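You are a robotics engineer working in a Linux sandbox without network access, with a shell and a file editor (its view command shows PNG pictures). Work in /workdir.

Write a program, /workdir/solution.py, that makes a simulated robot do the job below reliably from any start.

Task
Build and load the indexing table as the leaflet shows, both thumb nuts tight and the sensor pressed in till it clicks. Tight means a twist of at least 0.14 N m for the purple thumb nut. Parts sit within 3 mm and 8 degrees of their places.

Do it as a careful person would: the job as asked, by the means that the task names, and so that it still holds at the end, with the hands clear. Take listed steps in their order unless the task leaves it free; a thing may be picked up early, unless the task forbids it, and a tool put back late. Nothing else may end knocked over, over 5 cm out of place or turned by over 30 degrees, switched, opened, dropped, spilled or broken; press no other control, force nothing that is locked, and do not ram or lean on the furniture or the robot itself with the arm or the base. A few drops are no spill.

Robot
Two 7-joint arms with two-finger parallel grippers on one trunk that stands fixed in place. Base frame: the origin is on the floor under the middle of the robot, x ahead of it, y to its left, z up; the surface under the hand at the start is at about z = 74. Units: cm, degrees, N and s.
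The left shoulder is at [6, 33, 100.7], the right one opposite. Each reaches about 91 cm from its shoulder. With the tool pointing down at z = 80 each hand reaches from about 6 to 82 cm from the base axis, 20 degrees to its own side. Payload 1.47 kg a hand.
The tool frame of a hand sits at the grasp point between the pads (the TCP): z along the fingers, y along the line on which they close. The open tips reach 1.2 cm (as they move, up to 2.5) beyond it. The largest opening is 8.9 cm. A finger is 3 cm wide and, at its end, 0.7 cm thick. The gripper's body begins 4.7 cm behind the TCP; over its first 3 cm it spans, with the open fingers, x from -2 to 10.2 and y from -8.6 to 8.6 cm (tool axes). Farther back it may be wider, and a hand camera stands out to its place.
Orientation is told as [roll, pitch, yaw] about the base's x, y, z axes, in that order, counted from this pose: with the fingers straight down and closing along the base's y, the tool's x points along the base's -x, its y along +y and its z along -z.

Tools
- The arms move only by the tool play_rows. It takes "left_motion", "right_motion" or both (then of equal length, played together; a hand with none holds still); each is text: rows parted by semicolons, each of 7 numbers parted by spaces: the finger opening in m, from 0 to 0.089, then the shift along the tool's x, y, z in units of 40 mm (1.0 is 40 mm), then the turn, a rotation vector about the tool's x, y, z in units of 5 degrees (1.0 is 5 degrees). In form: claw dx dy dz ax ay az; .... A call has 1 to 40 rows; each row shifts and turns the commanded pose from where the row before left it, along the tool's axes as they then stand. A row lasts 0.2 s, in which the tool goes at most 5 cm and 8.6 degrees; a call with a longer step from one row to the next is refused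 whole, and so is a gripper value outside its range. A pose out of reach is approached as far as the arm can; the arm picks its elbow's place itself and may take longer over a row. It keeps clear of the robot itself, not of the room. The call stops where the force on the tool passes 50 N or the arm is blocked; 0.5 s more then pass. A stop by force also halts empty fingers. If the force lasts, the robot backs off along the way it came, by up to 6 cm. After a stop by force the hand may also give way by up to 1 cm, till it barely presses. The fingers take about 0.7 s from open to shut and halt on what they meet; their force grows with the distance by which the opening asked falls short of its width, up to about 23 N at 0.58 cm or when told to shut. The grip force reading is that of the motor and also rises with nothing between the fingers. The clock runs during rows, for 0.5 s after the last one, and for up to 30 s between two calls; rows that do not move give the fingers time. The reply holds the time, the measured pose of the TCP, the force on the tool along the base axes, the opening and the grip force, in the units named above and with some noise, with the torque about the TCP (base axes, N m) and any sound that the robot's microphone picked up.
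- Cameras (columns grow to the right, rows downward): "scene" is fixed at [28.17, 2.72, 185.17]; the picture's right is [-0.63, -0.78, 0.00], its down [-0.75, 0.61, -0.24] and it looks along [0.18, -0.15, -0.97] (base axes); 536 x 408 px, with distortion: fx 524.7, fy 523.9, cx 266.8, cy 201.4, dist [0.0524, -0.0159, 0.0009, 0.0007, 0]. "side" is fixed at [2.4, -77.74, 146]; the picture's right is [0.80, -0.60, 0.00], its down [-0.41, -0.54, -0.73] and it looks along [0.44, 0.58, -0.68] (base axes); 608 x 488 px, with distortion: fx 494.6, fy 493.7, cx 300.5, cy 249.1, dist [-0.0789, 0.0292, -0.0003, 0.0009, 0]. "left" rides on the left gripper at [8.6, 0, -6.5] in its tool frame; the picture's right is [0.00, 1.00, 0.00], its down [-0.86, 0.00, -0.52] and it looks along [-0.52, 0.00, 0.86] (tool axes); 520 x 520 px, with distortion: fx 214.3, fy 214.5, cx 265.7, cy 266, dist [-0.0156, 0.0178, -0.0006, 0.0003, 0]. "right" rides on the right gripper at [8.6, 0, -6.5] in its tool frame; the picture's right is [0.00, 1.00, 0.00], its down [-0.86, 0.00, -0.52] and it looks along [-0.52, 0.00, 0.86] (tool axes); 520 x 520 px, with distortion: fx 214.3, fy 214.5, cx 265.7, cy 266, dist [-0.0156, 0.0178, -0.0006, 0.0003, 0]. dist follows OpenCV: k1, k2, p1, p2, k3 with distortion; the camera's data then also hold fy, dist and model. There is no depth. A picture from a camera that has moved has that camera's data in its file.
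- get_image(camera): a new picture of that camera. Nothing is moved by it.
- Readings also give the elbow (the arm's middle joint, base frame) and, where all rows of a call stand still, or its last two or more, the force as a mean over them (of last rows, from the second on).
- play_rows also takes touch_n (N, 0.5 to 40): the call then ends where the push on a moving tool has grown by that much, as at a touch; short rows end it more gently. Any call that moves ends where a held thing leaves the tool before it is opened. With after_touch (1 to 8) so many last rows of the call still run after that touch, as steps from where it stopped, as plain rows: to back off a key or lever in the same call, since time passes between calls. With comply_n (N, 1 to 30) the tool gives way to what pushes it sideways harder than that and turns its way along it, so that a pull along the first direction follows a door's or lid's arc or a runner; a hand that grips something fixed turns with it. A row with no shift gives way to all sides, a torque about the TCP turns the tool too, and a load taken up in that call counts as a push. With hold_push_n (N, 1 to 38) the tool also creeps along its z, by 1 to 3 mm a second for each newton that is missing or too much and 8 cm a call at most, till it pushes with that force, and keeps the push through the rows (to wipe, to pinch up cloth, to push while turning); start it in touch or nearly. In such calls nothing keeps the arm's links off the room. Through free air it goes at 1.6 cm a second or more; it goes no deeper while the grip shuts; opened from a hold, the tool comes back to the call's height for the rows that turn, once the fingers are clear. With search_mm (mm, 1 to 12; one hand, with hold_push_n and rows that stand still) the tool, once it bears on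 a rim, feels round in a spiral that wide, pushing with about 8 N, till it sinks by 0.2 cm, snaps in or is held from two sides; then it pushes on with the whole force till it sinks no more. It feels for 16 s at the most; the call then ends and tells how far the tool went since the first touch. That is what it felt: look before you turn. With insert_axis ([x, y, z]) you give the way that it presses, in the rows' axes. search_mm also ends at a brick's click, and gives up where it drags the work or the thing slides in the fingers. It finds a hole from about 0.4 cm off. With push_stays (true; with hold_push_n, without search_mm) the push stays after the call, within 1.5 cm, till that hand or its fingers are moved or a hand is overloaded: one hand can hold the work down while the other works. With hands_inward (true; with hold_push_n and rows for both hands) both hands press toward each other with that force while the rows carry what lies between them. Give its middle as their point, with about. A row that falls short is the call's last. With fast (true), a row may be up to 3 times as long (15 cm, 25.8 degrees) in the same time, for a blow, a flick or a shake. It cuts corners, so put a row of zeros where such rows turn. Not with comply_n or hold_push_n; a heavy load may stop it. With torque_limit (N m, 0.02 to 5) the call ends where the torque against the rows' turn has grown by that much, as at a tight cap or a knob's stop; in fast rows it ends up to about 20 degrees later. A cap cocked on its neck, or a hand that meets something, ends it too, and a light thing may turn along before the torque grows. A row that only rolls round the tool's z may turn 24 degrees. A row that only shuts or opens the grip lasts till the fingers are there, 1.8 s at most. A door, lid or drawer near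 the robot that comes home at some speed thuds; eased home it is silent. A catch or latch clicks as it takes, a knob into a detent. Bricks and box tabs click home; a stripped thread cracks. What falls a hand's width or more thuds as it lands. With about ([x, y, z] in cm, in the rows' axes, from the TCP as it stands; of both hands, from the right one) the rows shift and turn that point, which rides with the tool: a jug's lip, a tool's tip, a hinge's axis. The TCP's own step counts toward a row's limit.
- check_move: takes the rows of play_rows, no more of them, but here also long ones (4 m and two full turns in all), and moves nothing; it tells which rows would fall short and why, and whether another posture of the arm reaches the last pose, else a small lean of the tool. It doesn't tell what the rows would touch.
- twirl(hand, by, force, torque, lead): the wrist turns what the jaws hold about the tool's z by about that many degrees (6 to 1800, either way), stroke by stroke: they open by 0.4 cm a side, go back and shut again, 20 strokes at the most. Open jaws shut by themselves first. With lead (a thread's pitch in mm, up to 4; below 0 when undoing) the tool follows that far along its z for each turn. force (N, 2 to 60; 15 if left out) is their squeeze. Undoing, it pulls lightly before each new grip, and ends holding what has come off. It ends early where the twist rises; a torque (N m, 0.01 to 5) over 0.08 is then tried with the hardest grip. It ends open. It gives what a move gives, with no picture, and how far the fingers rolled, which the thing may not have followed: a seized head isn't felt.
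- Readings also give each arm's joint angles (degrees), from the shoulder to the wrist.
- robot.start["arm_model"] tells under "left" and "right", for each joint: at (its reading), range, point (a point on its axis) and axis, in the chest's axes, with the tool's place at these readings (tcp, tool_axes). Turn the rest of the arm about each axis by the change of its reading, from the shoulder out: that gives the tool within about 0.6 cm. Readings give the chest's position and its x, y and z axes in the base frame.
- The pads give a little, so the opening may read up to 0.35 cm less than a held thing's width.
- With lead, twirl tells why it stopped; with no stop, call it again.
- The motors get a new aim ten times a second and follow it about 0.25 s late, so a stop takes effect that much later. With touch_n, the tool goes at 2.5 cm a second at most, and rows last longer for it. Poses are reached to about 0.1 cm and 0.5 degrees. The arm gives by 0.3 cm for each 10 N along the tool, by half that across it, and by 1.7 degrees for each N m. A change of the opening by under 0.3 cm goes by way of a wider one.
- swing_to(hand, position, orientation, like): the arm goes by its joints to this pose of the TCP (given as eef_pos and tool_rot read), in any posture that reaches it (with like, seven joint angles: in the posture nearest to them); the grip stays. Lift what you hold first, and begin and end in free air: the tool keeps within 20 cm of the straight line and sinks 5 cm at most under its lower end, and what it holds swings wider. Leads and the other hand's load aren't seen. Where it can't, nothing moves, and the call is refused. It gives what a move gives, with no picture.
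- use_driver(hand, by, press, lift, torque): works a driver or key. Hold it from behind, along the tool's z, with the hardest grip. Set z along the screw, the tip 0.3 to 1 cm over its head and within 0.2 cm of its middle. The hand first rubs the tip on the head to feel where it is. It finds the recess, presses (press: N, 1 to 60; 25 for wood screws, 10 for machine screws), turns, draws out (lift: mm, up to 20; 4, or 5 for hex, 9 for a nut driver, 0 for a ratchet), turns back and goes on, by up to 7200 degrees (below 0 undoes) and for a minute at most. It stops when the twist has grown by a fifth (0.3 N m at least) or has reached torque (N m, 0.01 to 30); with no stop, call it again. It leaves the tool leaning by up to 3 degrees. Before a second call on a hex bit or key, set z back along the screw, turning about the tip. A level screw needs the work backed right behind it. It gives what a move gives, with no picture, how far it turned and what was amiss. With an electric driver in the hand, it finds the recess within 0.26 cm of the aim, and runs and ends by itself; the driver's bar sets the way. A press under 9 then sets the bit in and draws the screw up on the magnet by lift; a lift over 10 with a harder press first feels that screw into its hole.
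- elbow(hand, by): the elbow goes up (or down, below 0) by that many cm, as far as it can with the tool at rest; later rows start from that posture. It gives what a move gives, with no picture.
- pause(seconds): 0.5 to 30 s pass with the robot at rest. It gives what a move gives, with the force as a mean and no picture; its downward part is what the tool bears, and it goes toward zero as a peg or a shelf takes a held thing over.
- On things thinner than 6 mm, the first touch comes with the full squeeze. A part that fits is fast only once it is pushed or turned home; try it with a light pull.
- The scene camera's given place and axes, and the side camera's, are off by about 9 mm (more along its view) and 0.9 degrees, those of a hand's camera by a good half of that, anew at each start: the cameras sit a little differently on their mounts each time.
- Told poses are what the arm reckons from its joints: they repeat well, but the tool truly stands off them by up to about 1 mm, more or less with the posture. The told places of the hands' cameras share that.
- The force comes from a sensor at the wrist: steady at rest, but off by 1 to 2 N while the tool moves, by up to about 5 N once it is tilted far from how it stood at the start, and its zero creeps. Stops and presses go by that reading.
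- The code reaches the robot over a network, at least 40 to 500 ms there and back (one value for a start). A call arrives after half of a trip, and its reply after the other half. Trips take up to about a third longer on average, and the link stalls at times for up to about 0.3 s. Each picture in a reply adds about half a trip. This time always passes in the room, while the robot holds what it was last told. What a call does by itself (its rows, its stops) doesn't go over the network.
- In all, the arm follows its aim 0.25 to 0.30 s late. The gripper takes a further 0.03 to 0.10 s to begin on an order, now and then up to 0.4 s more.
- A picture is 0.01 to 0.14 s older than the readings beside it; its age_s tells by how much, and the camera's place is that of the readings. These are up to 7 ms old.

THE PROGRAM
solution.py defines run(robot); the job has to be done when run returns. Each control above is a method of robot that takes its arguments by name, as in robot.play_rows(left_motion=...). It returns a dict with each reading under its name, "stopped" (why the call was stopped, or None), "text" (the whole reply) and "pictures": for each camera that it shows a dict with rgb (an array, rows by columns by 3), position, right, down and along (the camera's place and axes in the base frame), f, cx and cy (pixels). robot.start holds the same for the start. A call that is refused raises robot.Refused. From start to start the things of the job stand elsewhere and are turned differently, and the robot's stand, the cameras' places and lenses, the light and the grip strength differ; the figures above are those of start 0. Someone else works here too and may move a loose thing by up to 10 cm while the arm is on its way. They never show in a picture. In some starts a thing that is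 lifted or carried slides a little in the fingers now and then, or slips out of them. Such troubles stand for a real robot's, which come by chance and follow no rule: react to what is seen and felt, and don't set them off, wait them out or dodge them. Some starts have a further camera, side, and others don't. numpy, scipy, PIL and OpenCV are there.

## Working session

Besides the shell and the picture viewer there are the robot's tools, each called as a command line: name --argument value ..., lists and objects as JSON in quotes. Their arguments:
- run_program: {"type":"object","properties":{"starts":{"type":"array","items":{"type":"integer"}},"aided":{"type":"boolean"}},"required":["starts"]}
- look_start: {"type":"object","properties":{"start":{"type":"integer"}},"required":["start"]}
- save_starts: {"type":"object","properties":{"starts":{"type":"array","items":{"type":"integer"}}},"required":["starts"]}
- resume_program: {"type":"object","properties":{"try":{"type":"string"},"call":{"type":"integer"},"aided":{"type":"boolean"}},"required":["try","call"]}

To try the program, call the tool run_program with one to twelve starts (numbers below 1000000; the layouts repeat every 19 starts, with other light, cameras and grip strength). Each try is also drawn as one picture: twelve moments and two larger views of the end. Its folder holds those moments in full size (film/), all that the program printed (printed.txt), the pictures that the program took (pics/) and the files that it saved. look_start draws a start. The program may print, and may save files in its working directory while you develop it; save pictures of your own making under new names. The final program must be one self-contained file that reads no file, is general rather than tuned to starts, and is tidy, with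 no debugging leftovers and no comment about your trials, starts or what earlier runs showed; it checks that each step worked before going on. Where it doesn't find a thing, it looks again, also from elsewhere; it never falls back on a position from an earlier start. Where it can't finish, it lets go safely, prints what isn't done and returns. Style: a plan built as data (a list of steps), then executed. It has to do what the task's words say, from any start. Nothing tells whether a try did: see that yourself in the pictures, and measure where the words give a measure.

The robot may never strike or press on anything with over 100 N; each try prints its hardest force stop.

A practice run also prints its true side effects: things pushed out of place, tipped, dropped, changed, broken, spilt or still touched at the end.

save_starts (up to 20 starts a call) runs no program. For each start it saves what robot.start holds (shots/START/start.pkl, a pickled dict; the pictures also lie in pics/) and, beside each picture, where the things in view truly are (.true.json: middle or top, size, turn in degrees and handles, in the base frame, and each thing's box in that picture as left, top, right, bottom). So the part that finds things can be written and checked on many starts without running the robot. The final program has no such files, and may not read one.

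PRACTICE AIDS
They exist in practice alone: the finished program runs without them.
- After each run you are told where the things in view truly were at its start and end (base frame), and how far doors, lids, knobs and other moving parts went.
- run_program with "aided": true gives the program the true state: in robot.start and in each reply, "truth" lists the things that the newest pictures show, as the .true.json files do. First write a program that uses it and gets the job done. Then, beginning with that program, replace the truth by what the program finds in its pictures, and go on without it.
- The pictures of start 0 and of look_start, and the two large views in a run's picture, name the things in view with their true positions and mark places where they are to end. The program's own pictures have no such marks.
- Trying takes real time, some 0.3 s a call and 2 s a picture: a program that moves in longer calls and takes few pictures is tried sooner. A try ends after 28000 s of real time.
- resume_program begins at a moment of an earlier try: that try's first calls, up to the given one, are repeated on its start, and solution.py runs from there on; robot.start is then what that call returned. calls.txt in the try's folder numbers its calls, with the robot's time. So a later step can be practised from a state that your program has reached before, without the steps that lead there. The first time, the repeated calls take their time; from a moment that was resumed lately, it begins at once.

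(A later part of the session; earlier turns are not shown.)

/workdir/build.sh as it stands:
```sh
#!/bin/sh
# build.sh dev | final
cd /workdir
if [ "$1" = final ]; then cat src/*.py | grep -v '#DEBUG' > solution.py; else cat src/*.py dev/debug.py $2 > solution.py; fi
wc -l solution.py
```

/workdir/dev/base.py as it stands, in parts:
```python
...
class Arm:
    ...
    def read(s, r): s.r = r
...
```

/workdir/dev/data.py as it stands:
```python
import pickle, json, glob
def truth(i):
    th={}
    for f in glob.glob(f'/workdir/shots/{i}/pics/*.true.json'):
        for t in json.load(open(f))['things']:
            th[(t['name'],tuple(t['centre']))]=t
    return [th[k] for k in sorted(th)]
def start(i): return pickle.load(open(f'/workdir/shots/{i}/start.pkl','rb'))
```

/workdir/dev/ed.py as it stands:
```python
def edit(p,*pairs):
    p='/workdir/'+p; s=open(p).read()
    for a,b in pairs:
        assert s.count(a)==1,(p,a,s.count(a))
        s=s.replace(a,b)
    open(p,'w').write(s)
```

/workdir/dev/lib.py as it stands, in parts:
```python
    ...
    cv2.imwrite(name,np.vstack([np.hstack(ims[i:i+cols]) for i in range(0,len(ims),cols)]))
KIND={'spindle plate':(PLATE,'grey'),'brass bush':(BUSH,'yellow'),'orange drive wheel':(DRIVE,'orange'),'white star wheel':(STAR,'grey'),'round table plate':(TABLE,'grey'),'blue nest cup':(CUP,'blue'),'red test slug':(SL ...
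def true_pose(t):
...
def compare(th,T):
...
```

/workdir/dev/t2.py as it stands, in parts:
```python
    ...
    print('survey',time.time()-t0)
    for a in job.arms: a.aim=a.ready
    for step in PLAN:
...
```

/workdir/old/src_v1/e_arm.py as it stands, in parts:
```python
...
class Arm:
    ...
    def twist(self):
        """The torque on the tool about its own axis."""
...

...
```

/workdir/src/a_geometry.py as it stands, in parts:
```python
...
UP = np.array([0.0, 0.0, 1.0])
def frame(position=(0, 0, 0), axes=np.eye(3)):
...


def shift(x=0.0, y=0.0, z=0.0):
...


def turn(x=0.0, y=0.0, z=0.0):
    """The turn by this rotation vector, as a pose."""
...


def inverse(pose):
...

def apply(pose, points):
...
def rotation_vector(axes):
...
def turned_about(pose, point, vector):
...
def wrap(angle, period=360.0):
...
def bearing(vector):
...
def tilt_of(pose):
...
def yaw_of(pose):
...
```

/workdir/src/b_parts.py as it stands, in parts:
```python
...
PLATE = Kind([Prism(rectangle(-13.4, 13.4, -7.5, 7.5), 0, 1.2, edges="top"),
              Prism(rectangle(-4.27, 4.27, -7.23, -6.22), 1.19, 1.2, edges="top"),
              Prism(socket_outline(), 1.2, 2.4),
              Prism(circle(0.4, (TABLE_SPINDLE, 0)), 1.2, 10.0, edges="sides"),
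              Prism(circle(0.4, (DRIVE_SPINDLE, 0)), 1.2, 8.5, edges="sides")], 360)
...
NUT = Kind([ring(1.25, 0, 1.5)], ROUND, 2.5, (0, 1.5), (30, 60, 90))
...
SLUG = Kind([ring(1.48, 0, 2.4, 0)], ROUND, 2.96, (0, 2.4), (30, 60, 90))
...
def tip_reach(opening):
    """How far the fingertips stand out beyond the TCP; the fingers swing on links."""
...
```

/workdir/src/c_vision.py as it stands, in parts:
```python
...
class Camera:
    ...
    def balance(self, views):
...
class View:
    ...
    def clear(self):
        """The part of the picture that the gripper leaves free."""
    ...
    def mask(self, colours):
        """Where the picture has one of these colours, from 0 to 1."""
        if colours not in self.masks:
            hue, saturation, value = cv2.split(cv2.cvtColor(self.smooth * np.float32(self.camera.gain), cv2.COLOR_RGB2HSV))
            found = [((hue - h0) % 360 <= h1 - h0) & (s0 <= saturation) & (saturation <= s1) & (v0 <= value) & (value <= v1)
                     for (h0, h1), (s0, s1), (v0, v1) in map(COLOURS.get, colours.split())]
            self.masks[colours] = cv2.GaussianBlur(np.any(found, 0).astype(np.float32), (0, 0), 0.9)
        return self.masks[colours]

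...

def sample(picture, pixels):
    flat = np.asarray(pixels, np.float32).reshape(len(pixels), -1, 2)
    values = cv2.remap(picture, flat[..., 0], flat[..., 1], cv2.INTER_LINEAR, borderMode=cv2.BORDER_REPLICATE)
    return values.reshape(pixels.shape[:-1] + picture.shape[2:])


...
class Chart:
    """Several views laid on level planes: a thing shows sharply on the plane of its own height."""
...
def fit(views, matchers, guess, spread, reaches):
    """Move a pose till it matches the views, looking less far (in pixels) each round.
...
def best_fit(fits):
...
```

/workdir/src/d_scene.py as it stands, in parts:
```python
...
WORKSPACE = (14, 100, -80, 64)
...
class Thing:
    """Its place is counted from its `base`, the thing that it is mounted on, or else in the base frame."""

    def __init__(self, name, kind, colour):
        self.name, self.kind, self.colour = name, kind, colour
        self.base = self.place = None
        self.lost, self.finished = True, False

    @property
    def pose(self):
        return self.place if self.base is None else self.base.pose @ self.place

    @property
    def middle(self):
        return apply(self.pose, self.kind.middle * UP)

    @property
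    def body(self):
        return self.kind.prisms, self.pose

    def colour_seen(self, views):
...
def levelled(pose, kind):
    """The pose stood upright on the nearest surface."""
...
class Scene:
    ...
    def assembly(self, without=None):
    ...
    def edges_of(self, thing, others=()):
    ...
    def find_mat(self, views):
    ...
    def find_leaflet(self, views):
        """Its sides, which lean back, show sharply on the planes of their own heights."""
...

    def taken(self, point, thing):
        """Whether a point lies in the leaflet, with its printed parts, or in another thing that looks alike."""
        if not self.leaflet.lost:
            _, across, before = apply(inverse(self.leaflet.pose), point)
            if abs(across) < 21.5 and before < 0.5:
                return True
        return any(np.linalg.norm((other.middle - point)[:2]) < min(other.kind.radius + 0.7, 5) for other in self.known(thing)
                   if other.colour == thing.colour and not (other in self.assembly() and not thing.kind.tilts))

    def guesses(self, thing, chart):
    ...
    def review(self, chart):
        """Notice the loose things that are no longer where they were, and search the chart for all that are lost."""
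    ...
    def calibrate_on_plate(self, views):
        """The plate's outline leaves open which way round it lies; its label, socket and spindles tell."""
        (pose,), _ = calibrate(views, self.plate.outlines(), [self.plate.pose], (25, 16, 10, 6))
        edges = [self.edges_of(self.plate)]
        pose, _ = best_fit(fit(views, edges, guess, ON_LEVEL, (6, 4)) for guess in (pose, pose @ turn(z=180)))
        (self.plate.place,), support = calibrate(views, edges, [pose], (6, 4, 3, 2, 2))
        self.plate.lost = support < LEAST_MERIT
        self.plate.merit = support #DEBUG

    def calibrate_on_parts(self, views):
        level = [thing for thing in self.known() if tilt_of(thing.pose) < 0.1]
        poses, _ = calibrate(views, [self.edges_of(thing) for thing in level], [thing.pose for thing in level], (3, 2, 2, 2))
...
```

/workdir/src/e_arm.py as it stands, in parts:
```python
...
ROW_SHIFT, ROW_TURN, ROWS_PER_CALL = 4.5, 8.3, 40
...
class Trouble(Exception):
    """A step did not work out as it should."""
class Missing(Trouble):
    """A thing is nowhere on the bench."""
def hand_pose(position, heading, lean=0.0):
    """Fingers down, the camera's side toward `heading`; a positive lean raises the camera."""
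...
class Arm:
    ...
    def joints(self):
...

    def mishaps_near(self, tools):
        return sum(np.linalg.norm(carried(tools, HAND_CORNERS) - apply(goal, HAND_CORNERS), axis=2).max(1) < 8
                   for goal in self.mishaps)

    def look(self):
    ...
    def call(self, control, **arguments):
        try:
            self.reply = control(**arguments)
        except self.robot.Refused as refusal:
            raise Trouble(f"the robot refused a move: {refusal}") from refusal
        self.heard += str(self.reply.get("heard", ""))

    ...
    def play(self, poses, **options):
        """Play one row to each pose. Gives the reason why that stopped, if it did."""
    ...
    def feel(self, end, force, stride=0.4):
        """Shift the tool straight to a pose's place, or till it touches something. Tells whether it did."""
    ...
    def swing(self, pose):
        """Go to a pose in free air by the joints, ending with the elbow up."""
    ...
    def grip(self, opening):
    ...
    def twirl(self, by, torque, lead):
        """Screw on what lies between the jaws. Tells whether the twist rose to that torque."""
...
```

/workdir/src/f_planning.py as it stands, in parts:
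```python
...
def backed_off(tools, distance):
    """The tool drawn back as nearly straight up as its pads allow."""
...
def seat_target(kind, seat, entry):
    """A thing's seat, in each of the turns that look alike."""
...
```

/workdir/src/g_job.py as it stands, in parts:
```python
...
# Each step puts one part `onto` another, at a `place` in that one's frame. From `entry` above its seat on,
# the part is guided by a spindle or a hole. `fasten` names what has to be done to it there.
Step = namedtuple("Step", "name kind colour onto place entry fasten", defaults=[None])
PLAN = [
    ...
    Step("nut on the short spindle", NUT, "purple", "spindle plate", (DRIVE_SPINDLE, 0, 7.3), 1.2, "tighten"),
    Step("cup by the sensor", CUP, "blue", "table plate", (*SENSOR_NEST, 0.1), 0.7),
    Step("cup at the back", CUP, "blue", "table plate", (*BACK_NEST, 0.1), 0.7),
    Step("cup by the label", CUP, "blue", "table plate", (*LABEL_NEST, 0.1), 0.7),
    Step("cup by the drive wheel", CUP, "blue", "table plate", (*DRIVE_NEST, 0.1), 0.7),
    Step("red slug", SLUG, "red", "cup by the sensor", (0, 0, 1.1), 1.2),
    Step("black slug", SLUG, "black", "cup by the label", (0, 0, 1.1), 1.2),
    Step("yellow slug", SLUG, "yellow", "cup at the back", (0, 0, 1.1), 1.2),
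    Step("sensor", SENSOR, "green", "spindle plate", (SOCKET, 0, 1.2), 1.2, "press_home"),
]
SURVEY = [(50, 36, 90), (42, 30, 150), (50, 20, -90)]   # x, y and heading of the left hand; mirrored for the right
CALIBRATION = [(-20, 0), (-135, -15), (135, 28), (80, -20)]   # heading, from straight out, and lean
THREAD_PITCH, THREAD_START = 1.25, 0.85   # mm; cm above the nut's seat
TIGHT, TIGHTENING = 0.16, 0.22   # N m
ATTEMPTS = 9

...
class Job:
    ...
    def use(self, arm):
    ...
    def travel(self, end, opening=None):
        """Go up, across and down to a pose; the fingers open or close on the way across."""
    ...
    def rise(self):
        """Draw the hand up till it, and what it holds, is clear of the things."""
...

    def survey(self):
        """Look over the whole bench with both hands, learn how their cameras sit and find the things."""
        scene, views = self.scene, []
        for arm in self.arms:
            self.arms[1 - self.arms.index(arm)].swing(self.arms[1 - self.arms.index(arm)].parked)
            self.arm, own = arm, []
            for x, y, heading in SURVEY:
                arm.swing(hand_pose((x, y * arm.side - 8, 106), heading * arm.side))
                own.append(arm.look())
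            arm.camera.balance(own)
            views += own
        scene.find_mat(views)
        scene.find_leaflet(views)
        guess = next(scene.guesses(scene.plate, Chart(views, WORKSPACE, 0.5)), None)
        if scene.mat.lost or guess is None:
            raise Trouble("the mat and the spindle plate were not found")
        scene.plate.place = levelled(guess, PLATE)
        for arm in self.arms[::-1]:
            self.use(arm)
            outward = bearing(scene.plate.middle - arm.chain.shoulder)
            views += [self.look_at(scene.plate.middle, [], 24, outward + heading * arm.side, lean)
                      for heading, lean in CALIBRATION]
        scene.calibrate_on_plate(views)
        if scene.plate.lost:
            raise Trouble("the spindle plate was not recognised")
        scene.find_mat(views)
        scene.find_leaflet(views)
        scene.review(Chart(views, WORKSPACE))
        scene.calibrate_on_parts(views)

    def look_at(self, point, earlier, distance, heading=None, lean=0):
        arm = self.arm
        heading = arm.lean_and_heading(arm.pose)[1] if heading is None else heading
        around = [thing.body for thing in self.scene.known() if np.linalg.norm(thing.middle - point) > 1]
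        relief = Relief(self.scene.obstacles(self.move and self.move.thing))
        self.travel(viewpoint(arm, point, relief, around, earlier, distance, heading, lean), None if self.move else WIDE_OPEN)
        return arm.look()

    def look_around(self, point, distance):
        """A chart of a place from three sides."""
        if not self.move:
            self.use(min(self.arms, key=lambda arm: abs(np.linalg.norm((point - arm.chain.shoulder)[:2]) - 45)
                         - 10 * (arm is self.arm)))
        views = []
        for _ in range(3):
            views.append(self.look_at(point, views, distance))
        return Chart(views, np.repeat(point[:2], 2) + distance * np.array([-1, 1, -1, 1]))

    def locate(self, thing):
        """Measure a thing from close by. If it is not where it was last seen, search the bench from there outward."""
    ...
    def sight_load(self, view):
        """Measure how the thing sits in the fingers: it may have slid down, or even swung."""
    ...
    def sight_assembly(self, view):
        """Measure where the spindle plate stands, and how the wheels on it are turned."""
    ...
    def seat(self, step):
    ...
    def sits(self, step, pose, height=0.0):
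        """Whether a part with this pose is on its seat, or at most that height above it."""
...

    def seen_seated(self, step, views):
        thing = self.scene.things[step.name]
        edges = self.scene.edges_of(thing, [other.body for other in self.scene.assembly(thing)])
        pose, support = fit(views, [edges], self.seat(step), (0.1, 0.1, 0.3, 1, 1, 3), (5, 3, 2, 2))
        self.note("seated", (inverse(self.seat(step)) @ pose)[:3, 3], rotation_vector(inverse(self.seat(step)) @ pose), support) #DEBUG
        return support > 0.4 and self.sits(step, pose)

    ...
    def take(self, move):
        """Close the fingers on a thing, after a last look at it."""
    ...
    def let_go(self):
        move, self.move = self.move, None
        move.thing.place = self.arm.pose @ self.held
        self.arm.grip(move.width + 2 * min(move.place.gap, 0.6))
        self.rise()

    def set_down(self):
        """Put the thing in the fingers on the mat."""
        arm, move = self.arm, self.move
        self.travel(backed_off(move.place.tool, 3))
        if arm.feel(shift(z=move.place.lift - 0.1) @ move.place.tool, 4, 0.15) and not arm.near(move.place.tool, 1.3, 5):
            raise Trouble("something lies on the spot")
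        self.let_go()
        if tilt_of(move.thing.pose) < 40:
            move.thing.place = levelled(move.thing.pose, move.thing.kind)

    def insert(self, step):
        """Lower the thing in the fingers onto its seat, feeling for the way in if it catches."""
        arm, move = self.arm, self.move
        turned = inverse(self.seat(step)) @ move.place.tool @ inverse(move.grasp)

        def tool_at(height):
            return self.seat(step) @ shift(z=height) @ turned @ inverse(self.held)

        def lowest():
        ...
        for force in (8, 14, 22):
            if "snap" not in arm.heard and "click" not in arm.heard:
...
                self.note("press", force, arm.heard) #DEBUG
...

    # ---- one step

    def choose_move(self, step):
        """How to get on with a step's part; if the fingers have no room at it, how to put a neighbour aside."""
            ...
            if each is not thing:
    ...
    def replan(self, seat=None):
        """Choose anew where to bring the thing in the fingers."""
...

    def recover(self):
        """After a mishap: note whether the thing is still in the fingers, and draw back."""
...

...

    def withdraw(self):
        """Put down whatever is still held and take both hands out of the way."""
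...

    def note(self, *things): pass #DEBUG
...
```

```bash
cd /workdir/dev; python - <<'E'
from ed import edit
s=open('/workdir/src/g_job.py').read()
a=s.index("    def survey(self):"); b=s.index("    def look_at(self")
s=s[:a]+'''    def overview(self, ahead):
        """Pictures of the whole bench from high up, by each hand in turn."""
        views = []
        for arm, other in self.arms, self.arms[::-1]:
            other.swing(other.parked)
            self.arm, own = arm, []
            for x, y, heading in OVERVIEW:
                arm.swing(hand_pose((x + ahead, y * arm.side - 8, 106), heading * arm.side))
                own.append(arm.look())
            arm.camera.balance(own)
            views += own
        return views

    def survey(self):
        """Find the spindle plate, learn from it how the hands' cameras sit, and find the other things."""
        scene = self.scene
        for ahead in (0, -8, 5):
            views = self.overview(ahead)
            if scene.find_fixtures(views):
                for arm in self.arms[::-1]:
                    self.use(arm)
                    outward = bearing(scene.plate.middle - arm.chain.shoulder)
                    views += [self.look_at(scene.plate.middle, [], 24, outward + heading * arm.side, lean)
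                              for heading, lean in CALIBRATION]
                scene.calibrate_on_plate(views)
            if not scene.plate.lost and not scene.leaflet.lost:
                break
        if scene.plate.lost:
            raise Missing("the spindle plate was not found")
        scene.review(Chart(views, WORKSPACE))
        scene.calibrate_on_parts(views)

'''+s[b:]
a=s.index("    def insert(self, step):"); b=s.index("    # ---- one step")
s=s[:a]+'''    def check_grip(self):
        if abs(self.arm.opening - self.move.width) > 0.5:
            raise Trouble("a part slipped out of the fingers")

    def way_to_go(self, step):
        """How much lower the thing in the fingers has to come. A bush may be let go above its seat, to slide home."""
        slid = -(self.move.grasp @ self.held)[2, 3]
        end = THREAD_START if step.kind is NUT else max(self.move.place.lift - slid, 0)
        self.note(" at", (inverse(self.seat(step)) @ self.arm.pose @ self.held)[:3, 3], end, (self.arm.reply["stopped"] or "")[28:80]) #DEBUG
        return (inverse(self.seat(step)) @ self.arm.pose @ self.held)[2, 3] - end

    def bring(self, step):
        """Carry the thing in the fingers over its seat, line it up by sight and lower it till it touches."""
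        arm = self.arm
        turned = inverse(self.seat(step)) @ self.move.place.tool @ inverse(self.move.grasp)

        def tool_at(height):
            return self.seat(step) @ frame(height * UP, turned[:3, :3]) @ inverse(self.held)

        self.travel(tool_at(step.entry + 2))
        self.check_grip()
        view = arm.look()
        self.sight_load(view)
        self.sight_assembly(view)
        if tilt_of(self.move.grasp @ self.held) > 8:
            raise Trouble(f"the {step.name} has swung in the fingers")
        arm.heard = ""
        arm.move(tool_at(step.entry + 1))
        self.note(" miss", (arm.pose - arm.goal)[:3, 3], rotation_vector(arm.pose @ inverse(arm.goal))) #DEBUG
        arm.feel(tool_at(step.entry + 0.7 - self.way_to_go(step)), 4, max(step.entry / 34, 0.12))

    def work_in(self, step):
        """Where a part has caught on a rim, feel for the way in; a wheel may also need a little turn to and fro."""
        arm = self.arm
        if self.way_to_go(step) > PLAY:
            self.sight_load(arm.look())
        for again in (False, True):
            if self.way_to_go(step) > PLAY or step.kind is NUT and not again:
                arm.play([arm.pose] * 5, hold_push_n=7, search_mm=3, insert_axis=(-arm.pose[2, :3]).tolist())
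            if self.way_to_go(step) > PLAY and step.kind.wheel:
                axis, angles = apply(arm.pose, self.held[:3, 3]), 4 * np.sin(np.linspace(0, 2 * math.pi, 24))
                arm.play([turned_about(arm.pose, axis, angle * UP) for angle in angles], hold_push_n=3)
        if self.way_to_go(step) > PLAY:
            raise Trouble(f"the {step.name} does not go home")

    def tighten(self, step):
        """Run the nut down its thread, with the fingertips kept above the hub under it, and try the twist."""
        arm = self.arm
        height = self.seat(step)[2, 3] + tip_reach(NUT.widths[0]) + 0.55
        for by in [360] + [720] * 5:
            stiff = arm.twirl(by, TIGHTENING, THREAD_PITCH)
            self.note("twirl", arm.reply.get("fingers rolled"), arm.reply["stopped"], (inverse(self.seat(step)) @ arm.pose @ self.held)[:3, 3], arm.joints[6], arm.heard) #DEBUG
            arm.grip(NUT.widths[0] + 1)
            arm.move(shift(z=height - arm.pose[2, 3]) @ arm.pose)
            view = arm.look()
            if not self.seen_seated(step, [view], step.entry):
                break
            if stiff and self.seen_seated(step, [view]) and self.bears_twist():
                return
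        self.let_go()
        raise Trouble(f"the {step.name} does not get tight")

    def bears_twist(self):
        arm = self.arm
        arm.grip(0)
        stopped = arm.play([arm.pose @ turn(z=0.2 * row) for row in range(ROWS_PER_CALL)], torque_limit=TIGHT)
        self.note("twist", stopped, arm.heard) #DEBUG
        return "torque grew" in stopped

    def square_up(self, step):
        """Turn the wheel that bears the thing in the fingers, or is that thing, till it is in line with the plate."""
        arm, wheel = self.arm, self.scene.things[step.name if step.kind.wheel else step.onto]
        while not wheel.kind.wheel:
            wheel = wheel.base
        for _ in range(3):
            self.sight_assembly(arm.look())
            if abs(self.skew(wheel)) < 1.3:
                break
            arm.move(turned_about(arm.pose, wheel.middle, -np.clip(self.skew(wheel), *wheel.kind.period / 18 * np.array([-1, 1])) * UP), pace=0.1)

    def skew(self, wheel):
        return wrap(yaw_of(inverse(self.scene.plate.pose) @ wheel.pose), wheel.kind.period)

    def press_home(self, step):
        arm = self.arm
        for force in (10, 16, 24):
            if not arm.clicked:
                arm.play([arm.pose] * 10, hold_push_n=force)
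                self.note("press", force, arm.heard) #DEBUG
                arm.play([shift(z=0.02 * force) @ arm.pose] * 2)
        if not arm.clicked:
            raise Trouble(f"the {step.name} does not click")

'''+s[b:]
a=s.index("    def recover(self):"); b=s.index("    def withdraw(self):")
s=s[:a]+'''    def recover(self, seat):
        """After a mishap, draw back. A thing that is still in the fingers is then bound for this seat, or the mat."""
        arm = self.arm
        if self.move:
            arm.grip(self.move.width - 1)
            if abs(arm.opening - self.move.width) > 0.5:
                thing, self.move = self.move.thing, None
                thing.base, thing.place, thing.lost = None, levelled(arm.pose @ self.held, thing.kind), True
        self.rise()
        if self.move:
            self.replan(seat if self.move.final else None)

    def attempt(self, step):
        """Take a step's part, or what is in its way, one move further. Tells whether the step is done."""
        thing, entered = self.scene.things[step.name], False
        if not self.move:
            self.locate(thing)
            if self.sits(step, thing.pose) and (thing.finished or not step.finish):
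                return True
            move = self.choose_move(step)
            entered = move.final and self.sits(step, thing.pose, step.entry)
            self.take(move)
            if not entered:
                self.arm.move(shift(z=3) @ self.arm.pose, pace=0.3)
        if not self.move.final:
            self.set_down()
            return False
        if not entered:
            self.bring(step)
        self.work_in(step)
        if step.finish:
            getattr(self, step.finish)(step)
            thing.finished = True
        self.let_go()
        return self.seen_seated(step, [self.arm.look()])

    def carry_out(self, step):
        thing, mishaps, reason = self.scene.things[step.name], 0, f"the {step.name} would not stay in place"
        for arm in self.arms:
            arm.mishaps.clear()
        for _ in range(ATTEMPTS):
            try:
                if mishaps:
                    self.recover(seat_target(step.kind, self.seat(step), step.entry) if mishaps % 2 else None)
                if self.attempt(step):
                    thing.base, thing.place = self.scene.things[step.onto], shift(*step.place)
                    return
                mishaps = 0
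            except Missing:
                raise
            except Trouble as trouble:
                self.note("TROUBLE", trouble, self.arm.joints) #DEBUG
                self.arm.mishaps.append(self.arm.goal)
                mishaps, reason = mishaps + 1, str(trouble)
        self.recover(None)
        raise Trouble(reason)

'''+s[b:]
open('/workdir/src/g_job.py','w').write(s)
edit('src/g_job.py',
("`fasten` names what has to be done to it there.","`finish` names what has to be done there before letting go."),
('place entry fasten"','place entry finish"'),
('SENSOR_NEST, 0.1), 0.7)','SENSOR_NEST, 0.1), 0.7, "square_up")'),
('BACK_NEST, 0.1), 0.7)','BACK_NEST, 0.1), 0.7, "square_up")'),
('LABEL_NEST, 0.1), 0.7)','LABEL_NEST, 0.1), 0.7, "square_up")'),
('DRIVE_NEST, 0.1), 0.7)','DRIVE_NEST, 0.1), 0.7, "square_up")'),
('"black", "cup by','"black umber dark", "cup by'),
('"cup at the back", (0, 0, 1.1), 1.2)','"cup at the back", (0, 0, 1.1), 1.2, "square_up")'),
("SURVEY = [","OVERVIEW = ["),
("ATTEMPTS = 9","PLAY = 0.25   # how far above its seat a part may seem to be when it is home\nATTEMPTS = 12"),
('''            self.use(min(self.arms, key=lambda arm: abs(np.linalg.norm((point - arm.chain.shoulder)[:2]) - 45)
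                         - 10 * (arm is self.arm)))''','''            self.use(min(self.arms, key=lambda arm: max(abs(np.linalg.norm((point - arm.chain.shoulder)[:2]) - 42), 14)
                         - 3 * (arm is self.arm) + 2 * len(arm.mishaps)))'''),
('''    def seen_seated(self, step, views):
        thing = self.scene.things[step.name]
        edges = self.scene.edges_of(thing, [other.body for other in self.scene.assembly(thing)])
        pose, support = fit(views, [edges], self.seat(step), (0.1, 0.1, 0.3, 1, 1, 3), (5, 3, 2, 2))
''','''    def seen_seated(self, step, views, height=0.0):
        thing = self.scene.things[step.name]
        edges = self.scene.edges_of(thing, [other.body for other in self.scene.assembly(thing)])
        pose, support = best_fit(fit(views, [edges], self.seat(step) @ shift(z=z), (0.1, 0.1, 0.3, 1, 1, 3), (5, 3, 2, 2))
                                 for z in (0, 0.5, 1))
'''),
("return support > 0.4 and self.sits(step, pose)","return support > 0.4 and self.sits(step, pose, height)"),
('''        self.travel(backed_off(move.place.tool, 3))
''','''        self.travel(backed_off(move.place.tool, 3))
        self.check_grip()
'''),
("        move.thing.place = self.arm.pose @ self.held\n","        move.thing.base, move.thing.place = None, self.arm.pose @ self.held\n"),
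)
edit('src/e_arm.py',
('''    def mishaps_near(self''','''    @property
    def clicked(self):
        return "snap" in self.heard or "click" in self.heard

    def mishaps_near(self'''),
('self.heard += str(self.reply.get("heard", ""))','self.heard += str(self.reply.get("heard") or "")'))
edit('src/d_scene.py',
('''    def taken(self, point''','''    def find_fixtures(self, views):
        """Find the mat, the leaflet and, roughly, the spindle plate. Tells whether mat and plate are there."""
        self.find_mat(views)
        self.find_leaflet(views)
        guess = next(self.guesses(self.plate, Chart(views, WORKSPACE, 0.5)), None)
        self.plate.place, self.plate.lost = None if guess is None else levelled(guess, PLATE), True
        return guess is not None and not self.mat.lost

    def taken(self, point'''),
('''        self.plate.merit = support #DEBUG
''','''        self.plate.merit = support #DEBUG
        self.find_mat(views)
        self.find_leaflet(views)
'''))
E
cd ..; ./build.sh dev; cd dev; /usr/bin/time -v python - <<'E' 2>&1 | egrep "survey|Maxim|Error|line"
import sys; sys.argv=['',"0"]
s=open('t2.py').read(); exec(s[:s.index("    for a in job.arms: a.aim")])
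E
(for i in $(seq 1 100); do sleep 20; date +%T; free -m | grep Mem; pgrep -c python3; done > /tmp/top.txt 2>&1 &)
```

```text
1698 solution.py
bash: line 321: /usr/bin/time: No such file or directory
```

```bash
cd /workdir/dev; python - <<'E' 2>&1 | tail -5
import sys,resource; sys.argv=['',"0"]
s=open('t2.py').read(); exec(s[:s.index("    for a in job.arms: a.aim")])
print(resource.getrusage(resource.RUSAGE_SELF).ru_maxrss/1e3)
E
free -m
```

```text
survey 19.597654104232788
466.764
               total        used        free      shared  buff/cache   available
Mem:            3984         368        3482          13         354        3616
Swap:              0           0           0
```

```bash
cd /workdir/dev; python - <<'E'
from ed import edit
edit('src/c_vision.py',
('"""Where the picture has one of these colours, from 0 to 1."""','"""Where the picture has one of these colours, as a picture of bytes."""'),
("cv2.GaussianBlur(np.any(found, 0).astype(np.float32), (0, 0), 0.9)","cv2.GaussianBlur(np.any(found, 0) * np.uint8(255), (0, 0), 0.9)"),
('''def sample(picture, pixels):
''','''def sample(picture, pixels):
    """A picture's values at these pixels; bytes count from 0 to 1."""
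'''),
("    return values.reshape(pixels.shape[:-1] + picture.shape[2:])","    return values.reshape(pixels.shape[:-1] + picture.shape[2:]) / np.float32(255 if picture.dtype == np.uint8 else 1)"))
import sys,resource; sys.argv=['',"0"]
s=open('t2.py').read(); exec(s[:s.index("    for a in job.arms: a.aim")])
print(resource.getrusage(resource.RUSAGE_SELF).ru_maxrss/1e3)
for t in sc.things.values(): print(t.name,t.merit,compare(t,T) if t.kind is not SLUG else t.middle)
E
sed -i "s/(SLUG,'black')/(SLUG,'black umber dark')/" lib.py; cd ..; ./build.sh dev
```

```text
survey 19.32287311553955
354.86
spindle plate 0.7569481123024348 (array([ 0.06,  0.01, -0.  ]), 5.668439791742518e-05, 0, 0.10500252575093327)
bush on the tall spindle [0.75] (array([0.1 , 0.06, 0.  ]), 4.597711793052988e-06, 0, 0)
bush on the short spindle [0.49, 0.34, 0.57] (array([11.82, 59.05, -0.68]), 64.35095811138474, 0, 0)
drive wheel [0.76] (array([-0.04,  0.02,  0.05]), 2.699869328381916e-06, 0, 0.17541635793605792)
star wheel [0.79] (array([-0.03,  0.05, -0.  ]), 1.0386604689550578e-05, 0, -0.27937747037734084)
table plate [0.85] (array([ 0.19, -0.13,  0.  ]), 1.6333651602943885e-05, 0, 0.32522021393758394)
nut on the tall spindle [0.61, 0.63] (array([-0.01,  0.02,  0.05]), 2.091309789151873e-06, 0, 0)
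nut on the short spindle [0.61, 0.38, 0.39] (array([-0.03,  0.01,  0.05]), 3.91248236030638e-06, 0, 0)
cup by the sensor [0.73] (array([0.16, 0.08, 0.11]), 39.29053728697194, 38, 0)
cup at the back [0.6, 0.74] (array([ 0.08, -0.09,  0.05]), 5.663293681020318e-06, 0, 0)
cup by the label [0.6, 0.76] (array([ 0.07, -0.04,  0.05]), 3.91248236030638e-06, 0, 0)
cup by the drive wheel [0.6, 0.25] (array([ 0.16, -0.01,  0.05]), 0.0, 0, 0)
red slug [0.89] [ 33.53 -45.4   76.4 ]
black slug [0.79] [ 34.72 -55.22  75.44]
yellow slug [0.83] [ 35.01 -36.94  76.4 ]
sensor [0.71] (array([ 0.29, -0.06, -0.05]), 2.045496267426006e-05, 0, 0.5579245412067735)
1699 solution.py
```

run_program --starts '[25,31,38,29,22,30,20]'

```text
start 25: the program ran to its end; ended at 1466 s after 477 calls; force stops 0; side effects: none; picture: runs/017_start25/film.png
truly, at the start (base frame, cm): spindle plate middle [42.5, -16.1, 80.2], turned -90.0 degrees; brass bush middle [53.8, -4.3, 76.0], turned -147.0 degrees; brass bush middle [54.3, -28.1, 76.0], turned -9.0 degrees; orange drive wheel middle [56.8, 15.1, 77.0], turned 85.0 degrees; white star wheel middle [32.2, 20.7, 77.3], turned -78.0 degrees; round table plate middle [44.3, -43.5, 76.5], turned -154.0 degrees; blue nest cup middle [26.4, -20.4, 76.3], turned -83.0 degrees; blue nest cup middle [33.9, -55.7, 76.3], turned 122.0 degrees; blue nest cup middle [30.2, -30.2, 76.3], turned 120.0 degrees; blue nest cup middle [26.7, -58.9, 75.1], turned 61.0 degrees; red test slug middle [29.4, -48.0, 76.4], turned 73.0 degrees; black test slug middle [23.3, -40.8, 76.4], turned -18.0 degrees; yellow test slug middle [30.8, 3.3, 76.4], turned -13.0 degrees; purple thumb nut middle [56.0, -17.2, 75.3], turned 74.0 degrees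; purple thumb nut middle [31.6, -13.7, 75.9], turned -174.0 degrees; green-headed sensor middle [31.8, -19.6, 79.8], turned -177.0 degrees
truly, at the end (base frame, cm): spindle plate middle [42.5, -16.1, 80.2], turned -90.0 degrees; brass bush middle [42.5, -22.2, 77.2], turned -106.0 degrees; brass bush middle [42.5, -13.7, 77.2], turned 8.0 degrees; orange drive wheel middle [42.5, -23.3, 80.2], turned -90.0 degrees; white star wheel middle [42.4, -13.8, 80.1], turned -89.0 degrees; round table plate middle [42.5, -13.8, 82.7], turned -179.0 degrees; blue nest cup middle [42.6, -18.0, 82.6], turned 14.0 degrees; blue nest cup middle [42.4, -9.6, 82.6], turned -3.0 degrees; blue nest cup middle [46.7, -13.7, 82.6], turned 8.0 degrees; blue nest cup middle [38.3, -13.9, 82.6], turned 29.0 degrees; red test slug middle [42.4, -9.6, 83.8], turned -114.0 degrees; black test slug middle [38.3, -13.9, 83.8], turned -37.0 degrees; yellow test slug middle [46.7, -13.8, 83.8], turned -66.0 degrees; purple thumb nut middle [42.5, -22.2, 83.3], turned 14.0 degrees; purple thumb nut middle [42.4, -13.7, 84.8], turned 49.0 degrees; green-headed sensor middle [42.5, -5.0, 81.0], turned -90.0 degrees
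The indexing table is built and loaded.
146 pictures 1600 s

start 31: the program ran to its end; ended at 1718 s after 588 calls; force stops 0; side effects: none; picture: runs/017_start31/film.png
truly, at the start (base frame, cm): spindle plate middle [47.3, -11.4, 80.2], turned -90.0 degrees; brass bush middle [33.8, -14.1, 76.0], turned 127.0 degrees; brass bush middle [36.9, -8.1, 76.0], turned 123.0 degrees; orange drive wheel middle [39.4, 10.7, 77.4], turned -131.0 degrees; white star wheel middle [36.9, 26.0, 77.3], turned -80.0 degrees; round table plate middle [56.6, -46.6, 76.5], turned 119.0 degrees; blue nest cup middle [36.1, -47.4, 76.3], turned 51.0 degrees; blue nest cup middle [37.8, -36.3, 76.3], turned 123.0 degrees; blue nest cup middle [61.3, -21.3, 75.1], turned 120.0 degrees; blue nest cup middle [32.6, -54.5, 75.1], turned -114.0 degrees; red test slug middle [41.0, -54.2, 75.2], turned 171.0 degrees; black test slug middle [31.9, -30.3, 76.4], turned -70.0 degrees; yellow test slug middle [58.2, -14.4, 76.4], turned -84.0 degrees; purple thumb nut middle [60.9, 1.1, 75.2], turned 90.0 degrees; purple thumb nut middle [32.8, -1.8, 75.9], turned -18.0 degrees; green-headed sensor middle [53.1, -32.9, 79.8], turned 25.0 degrees
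truly, at the end (base frame, cm): spindle plate middle [47.3, -11.4, 80.2], turned -90.0 degrees; brass bush middle [47.3, -9.0, 77.2], turned 66.0 degrees; brass bush middle [47.3, -17.5, 77.2], turned -149.0 degrees; orange drive wheel middle [47.3, -18.5, 80.2], turned -90.0 degrees; white star wheel middle [47.3, -8.9, 80.1], turned 89.0 degrees; round table plate middle [47.3, -8.9, 82.7], turned -2.0 degrees; blue nest cup middle [51.5, -9.0, 82.6], turned 137.0 degrees; blue nest cup middle [47.2, -13.1, 82.6], turned 105.0 degrees; blue nest cup middle [43.1, -8.8, 82.6], turned 67.0 degrees; blue nest cup middle [47.4, -4.7, 82.6], turned 47.0 degrees; red test slug middle [47.3, -4.7, 83.8], turned 73.0 degrees; black test slug middle [43.0, -8.8, 83.8], turned 151.0 degrees; yellow test slug middle [51.6, -9.0, 83.8], turned -39.0 degrees; purple thumb nut middle [47.3, -17.5, 83.3], turned 74.0 degrees; purple thumb nut middle [47.3, -9.0, 84.8], turned -164.0 degrees; green-headed sensor middle [47.4, -0.3, 81.0], turned -90.0 degrees
The indexing table is built and loaded.
188 pictures 1821 s [bush on the short spindle: a part slipped out of the fingers] [star wheel: a part slipped out of the fingers] [cup by the drive wheel: the spindle plate has moved] [cup by the drive wheel: the spindle plate has moved] [red slug: a part slipped out of the fingers]

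start 38: the program ran to its end; ended at 1434 s after 481 calls; force stops 0; side effects: none; picture: runs/017_start38/film.png
truly, at the start (base frame, cm): spindle plate middle [52.3, -11.4, 80.2], turned -90.0 degrees; brass bush middle [33.6, -3.7, 76.0], turned 148.0 degrees; brass bush middle [66.3, -3.1, 74.8], turned -159.0 degrees; orange drive wheel middle [61.1, 13.5, 77.4], turned -160.0 degrees; white star wheel middle [41.7, 27.7, 77.3], turned 167.0 degrees; round table plate middle [48.9, -41.4, 76.5], turned 39.0 degrees; blue nest cup middle [65.8, -29.8, 75.6], turned -168.0 degrees; blue nest cup middle [38.2, -15.8, 76.3], turned -123.0 degrees; blue nest cup middle [66.3, -24.2, 75.1], turned 15.0 degrees; blue nest cup middle [36.5, -23.2, 76.3], turned -100.0 degrees; red test slug middle [33.4, -45.2, 76.4], turned -117.0 degrees; black test slug middle [34.6, -55.0, 75.5], turned -176.0 degrees; yellow test slug middle [34.9, -36.8, 76.4], turned 51.0 degrees; purple thumb nut middle [35.8, 10.9, 75.9], turned -114.0 degrees; purple thumb nut middle [39.1, 0.8, 75.9], turned -75.0 degrees; green-headed sensor middle [66.5, -38.8, 78.6], turned -120.0 degrees
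truly, at the end (base frame, cm): spindle plate middle [52.3, -11.4, 80.2], turned -90.0 degrees; brass bush middle [52.3, -17.5, 77.2], turned 94.0 degrees; brass bush middle [52.3, -9.0, 77.2], turned 108.0 degrees; orange drive wheel middle [52.3, -18.5, 80.2], turned -90.0 degrees; white star wheel middle [52.3, -9.0, 80.1], turned -180.0 degrees; round table plate middle [52.3, -9.0, 82.7], turned 1.0 degrees; blue nest cup middle [52.2, -4.8, 82.6], turned 134.0 degrees; blue nest cup middle [56.5, -9.0, 82.6], turned -155.0 degrees; blue nest cup middle [52.4, -13.1, 82.6], turned 76.0 degrees; blue nest cup middle [48.1, -9.1, 82.6], turned -6.0 degrees; red test slug middle [52.3, -4.8, 83.8], turned 120.0 degrees; black test slug middle [48.1, -9.0, 83.8], turned 133.0 degrees; yellow test slug middle [56.6, -9.0, 83.8], turned 156.0 degrees; purple thumb nut middle [52.3, -17.5, 83.3], turned -168.0 degrees; purple thumb nut middle [52.3, -9.0, 84.8], turned -77.0 degrees; green-headed sensor middle [52.5, -0.3, 81.0], turned -90.0 degrees
The indexing table is built and loaded.
151 pictures 1629 s [cup by the sensor: the fingers met something at the cup by the sensor] [cup at the back: the fingers did not close on the cup at the back]

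start 29: the program ran to its end; ended at 665 s after 230 calls; force stops 0; side effects: none; picture: runs/017_start29/film.png
truly, at the start (base frame, cm): spindle plate middle [52.8, -7.3, 80.2], turned -90.0 degrees; brass bush middle [37.5, 7.0, 76.0], turned 30.0 degrees; brass bush middle [42.1, 17.1, 76.0], turned 87.0 degrees; orange drive wheel middle [55.5, 24.7, 77.4], turned -75.0 degrees; white star wheel middle [38.4, 28.5, 77.3], turned -97.0 degrees; round table plate middle [60.3, -39.5, 76.5], turned -57.0 degrees; blue nest cup middle [64.0, -8.3, 76.3], turned -64.0 degrees; blue nest cup middle [54.1, -26.5, 76.3], turned -30.0 degrees; blue nest cup middle [36.9, -12.6, 76.3], turned 6.0 degrees; blue nest cup middle [34.6, -27.3, 76.3], turned 57.0 degrees; red test slug middle [35.6, -49.7, 75.2], turned -169.0 degrees; black test slug middle [34.9, -40.8, 76.4], turned -12.0 degrees; yellow test slug middle [38.7, -1.7, 76.4], turned -29.0 degrees; purple thumb nut middle [51.1, 10.8, 75.9], turned -34.0 degrees; purple thumb nut middle [65.9, 0.7, 75.2], turned 43.0 degrees; green-headed sensor middle [64.4, -16.0, 79.8], turned 48.0 degrees
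truly, at the end (base frame, cm): spindle plate middle [52.9, -7.3, 80.2], turned -90.0 degrees; brass bush middle [52.9, -4.8, 77.2], turned 53.0 degrees; brass bush middle [42.1, 17.1, 76.0], turned 87.0 degrees; orange drive wheel middle [55.5, 24.7, 77.4], turned -75.0 degrees; white star wheel middle [38.4, 28.5, 77.3], turned -97.0 degrees; round table plate middle [60.3, -39.5, 76.5], turned -57.0 degrees; blue nest cup middle [64.0, -8.3, 76.3], turned -64.0 degrees; blue nest cup middle [54.2, -26.5, 76.3], turned -30.0 degrees; blue nest cup middle [36.9, -12.6, 76.3], turned 6.0 degrees; blue nest cup middle [34.6, -27.3, 76.3], turned 57.0 degrees; red test slug middle [35.6, -49.7, 75.2], turned -169.0 degrees; black test slug middle [34.9, -40.8, 76.4], turned -12.0 degrees; yellow test slug middle [38.7, -1.7, 76.4], turned -29.0 degrees; purple thumb nut middle [51.1, 10.8, 75.9], turned -34.0 degrees; purple thumb nut middle [65.9, 0.7, 75.2], turned 42.0 degrees; green-headed sensor middle [64.4, -16.0, 79.8], turned 48.0 degrees
Stopped: the fingers met something at the bush on the short spindle. Not done: bush on the short spindle, drive wheel, star wheel, table plate, nut on the tall spindle, nut on the short spindle, cup by the sensor, cup at the back, cup by the label, cup by the drive wheel, red slug, black slug, yellow slug, sensor.
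79 pictures 675 s [bush on the short spindle: the fingers met something at the bush on the short spindle] [bush on the short spindle: the fingers met something at the bush on the short spindle] [bush on the short spindle: the bush on the short spindle has moved] [bush on the short spindle: the bush on the short spindle has moved] [bush on the short spindle: the bush on the short spindle has moved] [bush on the short spindle: the bush on the short spindle has moved] [bush on the short spindle: the fingers met something at the bush on the short spindle] [bush on the short spindle: the fingers met something at the bush on the short spindle] [bush on the short spindle: the fingers met something at the bush on the short spindle] [bush on the short spindle: the bush on the short spindle has moved] [bush on the short spindle: the fingers met something at the bush on the short spindle] [bush on the short spindle: the fingers met something at the bush on the short spindle]

start 22: the program ran to its end; ended at 1561 s after 499 calls; force stops 0; side effects: none; picture: runs/017_start22/film.png
truly, at the start (base frame, cm): spindle plate middle [62.3, -6.4, 80.2], turned -90.0 degrees; brass bush middle [68.5, 15.6, 76.0], turned -32.0 degrees; brass bush middle [64.7, 19.8, 76.0], turned 126.0 degrees; orange drive wheel middle [72.9, 27.9, 77.4], turned 82.0 degrees; white star wheel middle [56.0, 21.8, 77.3], turned 168.0 degrees; round table plate middle [69.6, -36.3, 76.5], turned 50.0 degrees; blue nest cup middle [56.6, -31.7, 76.3], turned 93.0 degrees; blue nest cup middle [76.3, -11.4, 75.1], turned 3.0 degrees; blue nest cup middle [46.6, -48.3, 75.3], turned 80.0 degrees; blue nest cup middle [45.2, -21.4, 76.3], turned -46.0 degrees; red test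 slug middle [57.9, -48.8, 75.2], turned 80.0 degrees; black test slug middle [44.8, -15.6, 76.4], turned -103.0 degrees; yellow test slug middle [50.4, -10.2, 76.4], turned 118.0 degrees; purple thumb nut middle [77.1, 2.5, 74.7], turned -61.0 degrees; purple thumb nut middle [51.5, 11.2, 75.9], turned -121.0 degrees; green-headed sensor middle [74.2, -18.4, 79.8], turned -55.0 degrees
truly, at the end (base frame, cm): spindle plate middle [62.3, -6.4, 80.2], turned -90.0 degrees; brass bush middle [62.2, -12.5, 77.2], turned -62.0 degrees; brass bush middle [62.3, -4.0, 77.2], turned 104.0 degrees; orange drive wheel middle [62.3, -13.6, 80.2], turned -91.0 degrees; white star wheel middle [62.3, -4.0, 80.1], turned 91.0 degrees; round table plate middle [62.3, -4.0, 82.7], turned -179.0 degrees; blue nest cup middle [58.1, -4.1, 82.6], turned 113.0 degrees; blue nest cup middle [66.4, -3.9, 82.6], turned -6.0 degrees; blue nest cup middle [62.2, 0.1, 82.6], turned 69.0 degrees; blue nest cup middle [62.3, -8.2, 82.6], turned -2.0 degrees; red test slug middle [62.2, 0.1, 83.8], turned 24.0 degrees; black test slug middle [58.1, -4.0, 83.8], turned -166.0 degrees; yellow test slug middle [66.5, -3.9, 83.8], turned -24.0 degrees; purple thumb nut middle [62.3, -12.5, 83.3], turned -70.0 degrees; purple thumb nut middle [62.3, -4.0, 84.8], turned -25.0 degrees; green-headed sensor middle [62.4, 4.7, 81.0], turned -89.0 degrees
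The indexing table is built and loaded.
155 pictures 1728 s

start 30: the program ran to its end; ended at 583 s after 189 calls; force stops 0; side effects: none; picture: runs/017_start30/film.png
truly, at the start (base frame, cm): spindle plate middle [42.3, -4.8, 80.2], turned -89.0 degrees; brass bush middle [36.3, 16.4, 76.0], turned -128.0 degrees; brass bush middle [41.7, 17.5, 76.0], turned -125.0 degrees; orange drive wheel middle [48.2, 32.7, 77.4], turned 1.0 degrees; white star wheel middle [28.9, 26.6, 77.3], turned 95.0 degrees; round table plate middle [48.5, -34.5, 76.5], turned -65.0 degrees; blue nest cup middle [24.3, -16.2, 76.3], turned -123.0 degrees; blue nest cup middle [27.0, -30.6, 76.3], turned -141.0 degrees; blue nest cup middle [33.9, -47.0, 75.5], turned 94.0 degrees; blue nest cup middle [30.6, -9.0, 76.3], turned 119.0 degrees; red test slug middle [23.8, -23.6, 76.4], turned -10.0 degrees; black test slug middle [27.4, -48.4, 75.5], turned -173.0 degrees; yellow test slug middle [24.3, 6.3, 76.4], turned 19.0 degrees; purple thumb nut middle [29.9, 10.3, 75.9], turned -77.0 degrees; purple thumb nut middle [31.5, 1.6, 75.9], turned -20.0 degrees; green-headed sensor middle [59.4, -19.1, 75.6], turned 85.0 degrees
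truly, at the end (base frame, cm): spindle plate middle [42.3, -4.8, 80.2], turned -89.0 degrees; brass bush middle [36.3, 16.4, 76.0], turned -128.0 degrees; brass bush middle [41.7, 17.5, 76.0], turned -125.0 degrees; orange drive wheel middle [48.2, 32.7, 77.4], turned 1.0 degrees; white star wheel middle [28.9, 26.6, 77.3], turned 95.0 degrees; round table plate middle [48.5, -34.5, 76.5], turned -65.0 degrees; blue nest cup middle [24.3, -16.2, 76.3], turned -123.0 degrees; blue nest cup middle [27.0, -30.6, 76.3], turned -141.0 degrees; blue nest cup middle [33.9, -47.0, 75.5], turned 94.0 degrees; blue nest cup middle [30.6, -9.0, 76.3], turned 119.0 degrees; red test slug middle [23.8, -23.6, 76.4], turned -10.0 degrees; black test slug middle [27.4, -48.4, 75.5], turned -173.0 degrees; yellow test slug middle [24.3, 6.3, 76.4], turned 19.0 degrees; purple thumb nut middle [29.9, 10.3, 75.9], turned -77.0 degrees; purple thumb nut middle [31.5, 1.6, 75.9], turned -20.0 degrees; green-headed sensor middle [59.4, -19.1, 75.6], turned 85.0 degrees
Stopped: the fingers met something at the bush on the tall spindle. Not done: bush on the tall spindle, bush on the short spindle, drive wheel, star wheel, table plate, nut on the tall spindle, nut on the short spindle, cup by the sensor, cup at the back, cup by the label, cup by the drive wheel, red slug, black slug, yellow slug, sensor.
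65 pictures 563 s [bush on the tall spindle: the bush on the tall spindle has moved] [bush on the tall spindle: the bush on the tall spindle has moved] [bush on the tall spindle: the bush on the tall spindle has moved] [bush on the tall spindle: the bush on the tall spindle has moved] [bush on the tall spindle: the bush on the tall spindle has moved] [bush on the tall spindle: the fingers met something at the bush on the tall spindle] [bush on the tall spindle: the fingers met something at the bush on the tall spindle] [bush on the tall spindle: the fingers met something at the bush on the tall spindle] [bush on the tall spindle: the fingers met something at the bush on the tall spindle] [bush on the tall spindle: the fingers met something at the bush on the tall spindle] [bush on the tall spindle: the fingers met something at the bush on the tall spindle] [bush on the tall spindle: the fingers met something at the bush on the tall spindle]

start 20: the program ran to its end; ended at 1489 s after 465 calls; force stops 0; side effects: none; picture: runs/017_start20/film.png
truly, at the start (base frame, cm): spindle plate middle [42.5, -10.5, 80.2], turned -92.0 degrees; brass bush middle [53.8, 1.0, 76.0], turned -152.0 degrees; brass bush middle [25.9, -16.6, 76.0], turned 30.0 degrees; orange drive wheel middle [49.6, 15.2, 77.4], turned 171.0 degrees; white star wheel middle [29.3, 23.6, 77.3], turned 54.0 degrees; round table plate middle [53.9, -44.7, 76.5], turned -104.0 degrees; blue nest cup middle [30.9, -9.4, 76.3], turned 176.0 degrees; blue nest cup middle [24.1, -51.8, 75.6], turned 170.0 degrees; blue nest cup middle [41.2, -27.3, 76.3], turned -81.0 degrees; blue nest cup middle [28.2, -28.3, 76.3], turned -154.0 degrees; red test slug middle [47.6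, -28.1, 76.4], turned 121.0 degrees; black test slug middle [34.1, -54.4, 75.2], turned 6.0 degrees; yellow test slug middle [22.3, -41.3, 76.4], turned -12.0 degrees; purple thumb nut middle [32.1, 4.6, 75.9], turned 165.0 degrees; purple thumb nut middle [31.1, -14.9, 75.9], turned 37.0 degrees; green-headed sensor middle [26.1, -33.8, 79.8], turned -127.0 degrees
truly, at the end (base frame, cm): spindle plate middle [42.5, -10.5, 80.2], turned -92.0 degrees; brass bush middle [42.3, -16.6, 77.2], turned -14.0 degrees; brass bush middle [42.5, -8.1, 77.2], turned -119.0 degrees; orange drive wheel middle [42.3, -17.6, 80.2], turned -92.0 degrees; white star wheel middle [42.5, -8.1, 80.1], turned -1.0 degrees; round table plate middle [42.6, -8.1, 82.7], turned -90.0 degrees; blue nest cup middle [42.6, -3.9, 82.6], turned -141.0 degrees; blue nest cup middle [42.5, -12.4, 82.6], turned -13.0 degrees; blue nest cup middle [46.8, -8.1, 82.6], turned 25.0 degrees; blue nest cup middle [38.4, -8.1, 82.6], turned 155.0 degrees; red test slug middle [42.6, -4.0, 83.8], turned -31.0 degrees; black test slug middle [38.5, -8.1, 83.8], turned 138.0 degrees; yellow test slug middle [46.8, -8.1, 83.8], turned -156.0 degrees; purple thumb nut middle [42.6, -8.1, 84.8], turned 13.0 degrees; purple thumb nut middle [42.3, -16.6, 83.3], turned -141.0 degrees; green-headed sensor middle [42.9, 0.6, 81.0], turned -91.0 degrees
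The indexing table is built and loaded.
148 pictures 1670 s [bush on the short spindle: the bush on the short spindle has moved] [black slug: a part slipped out of the fingers]
```

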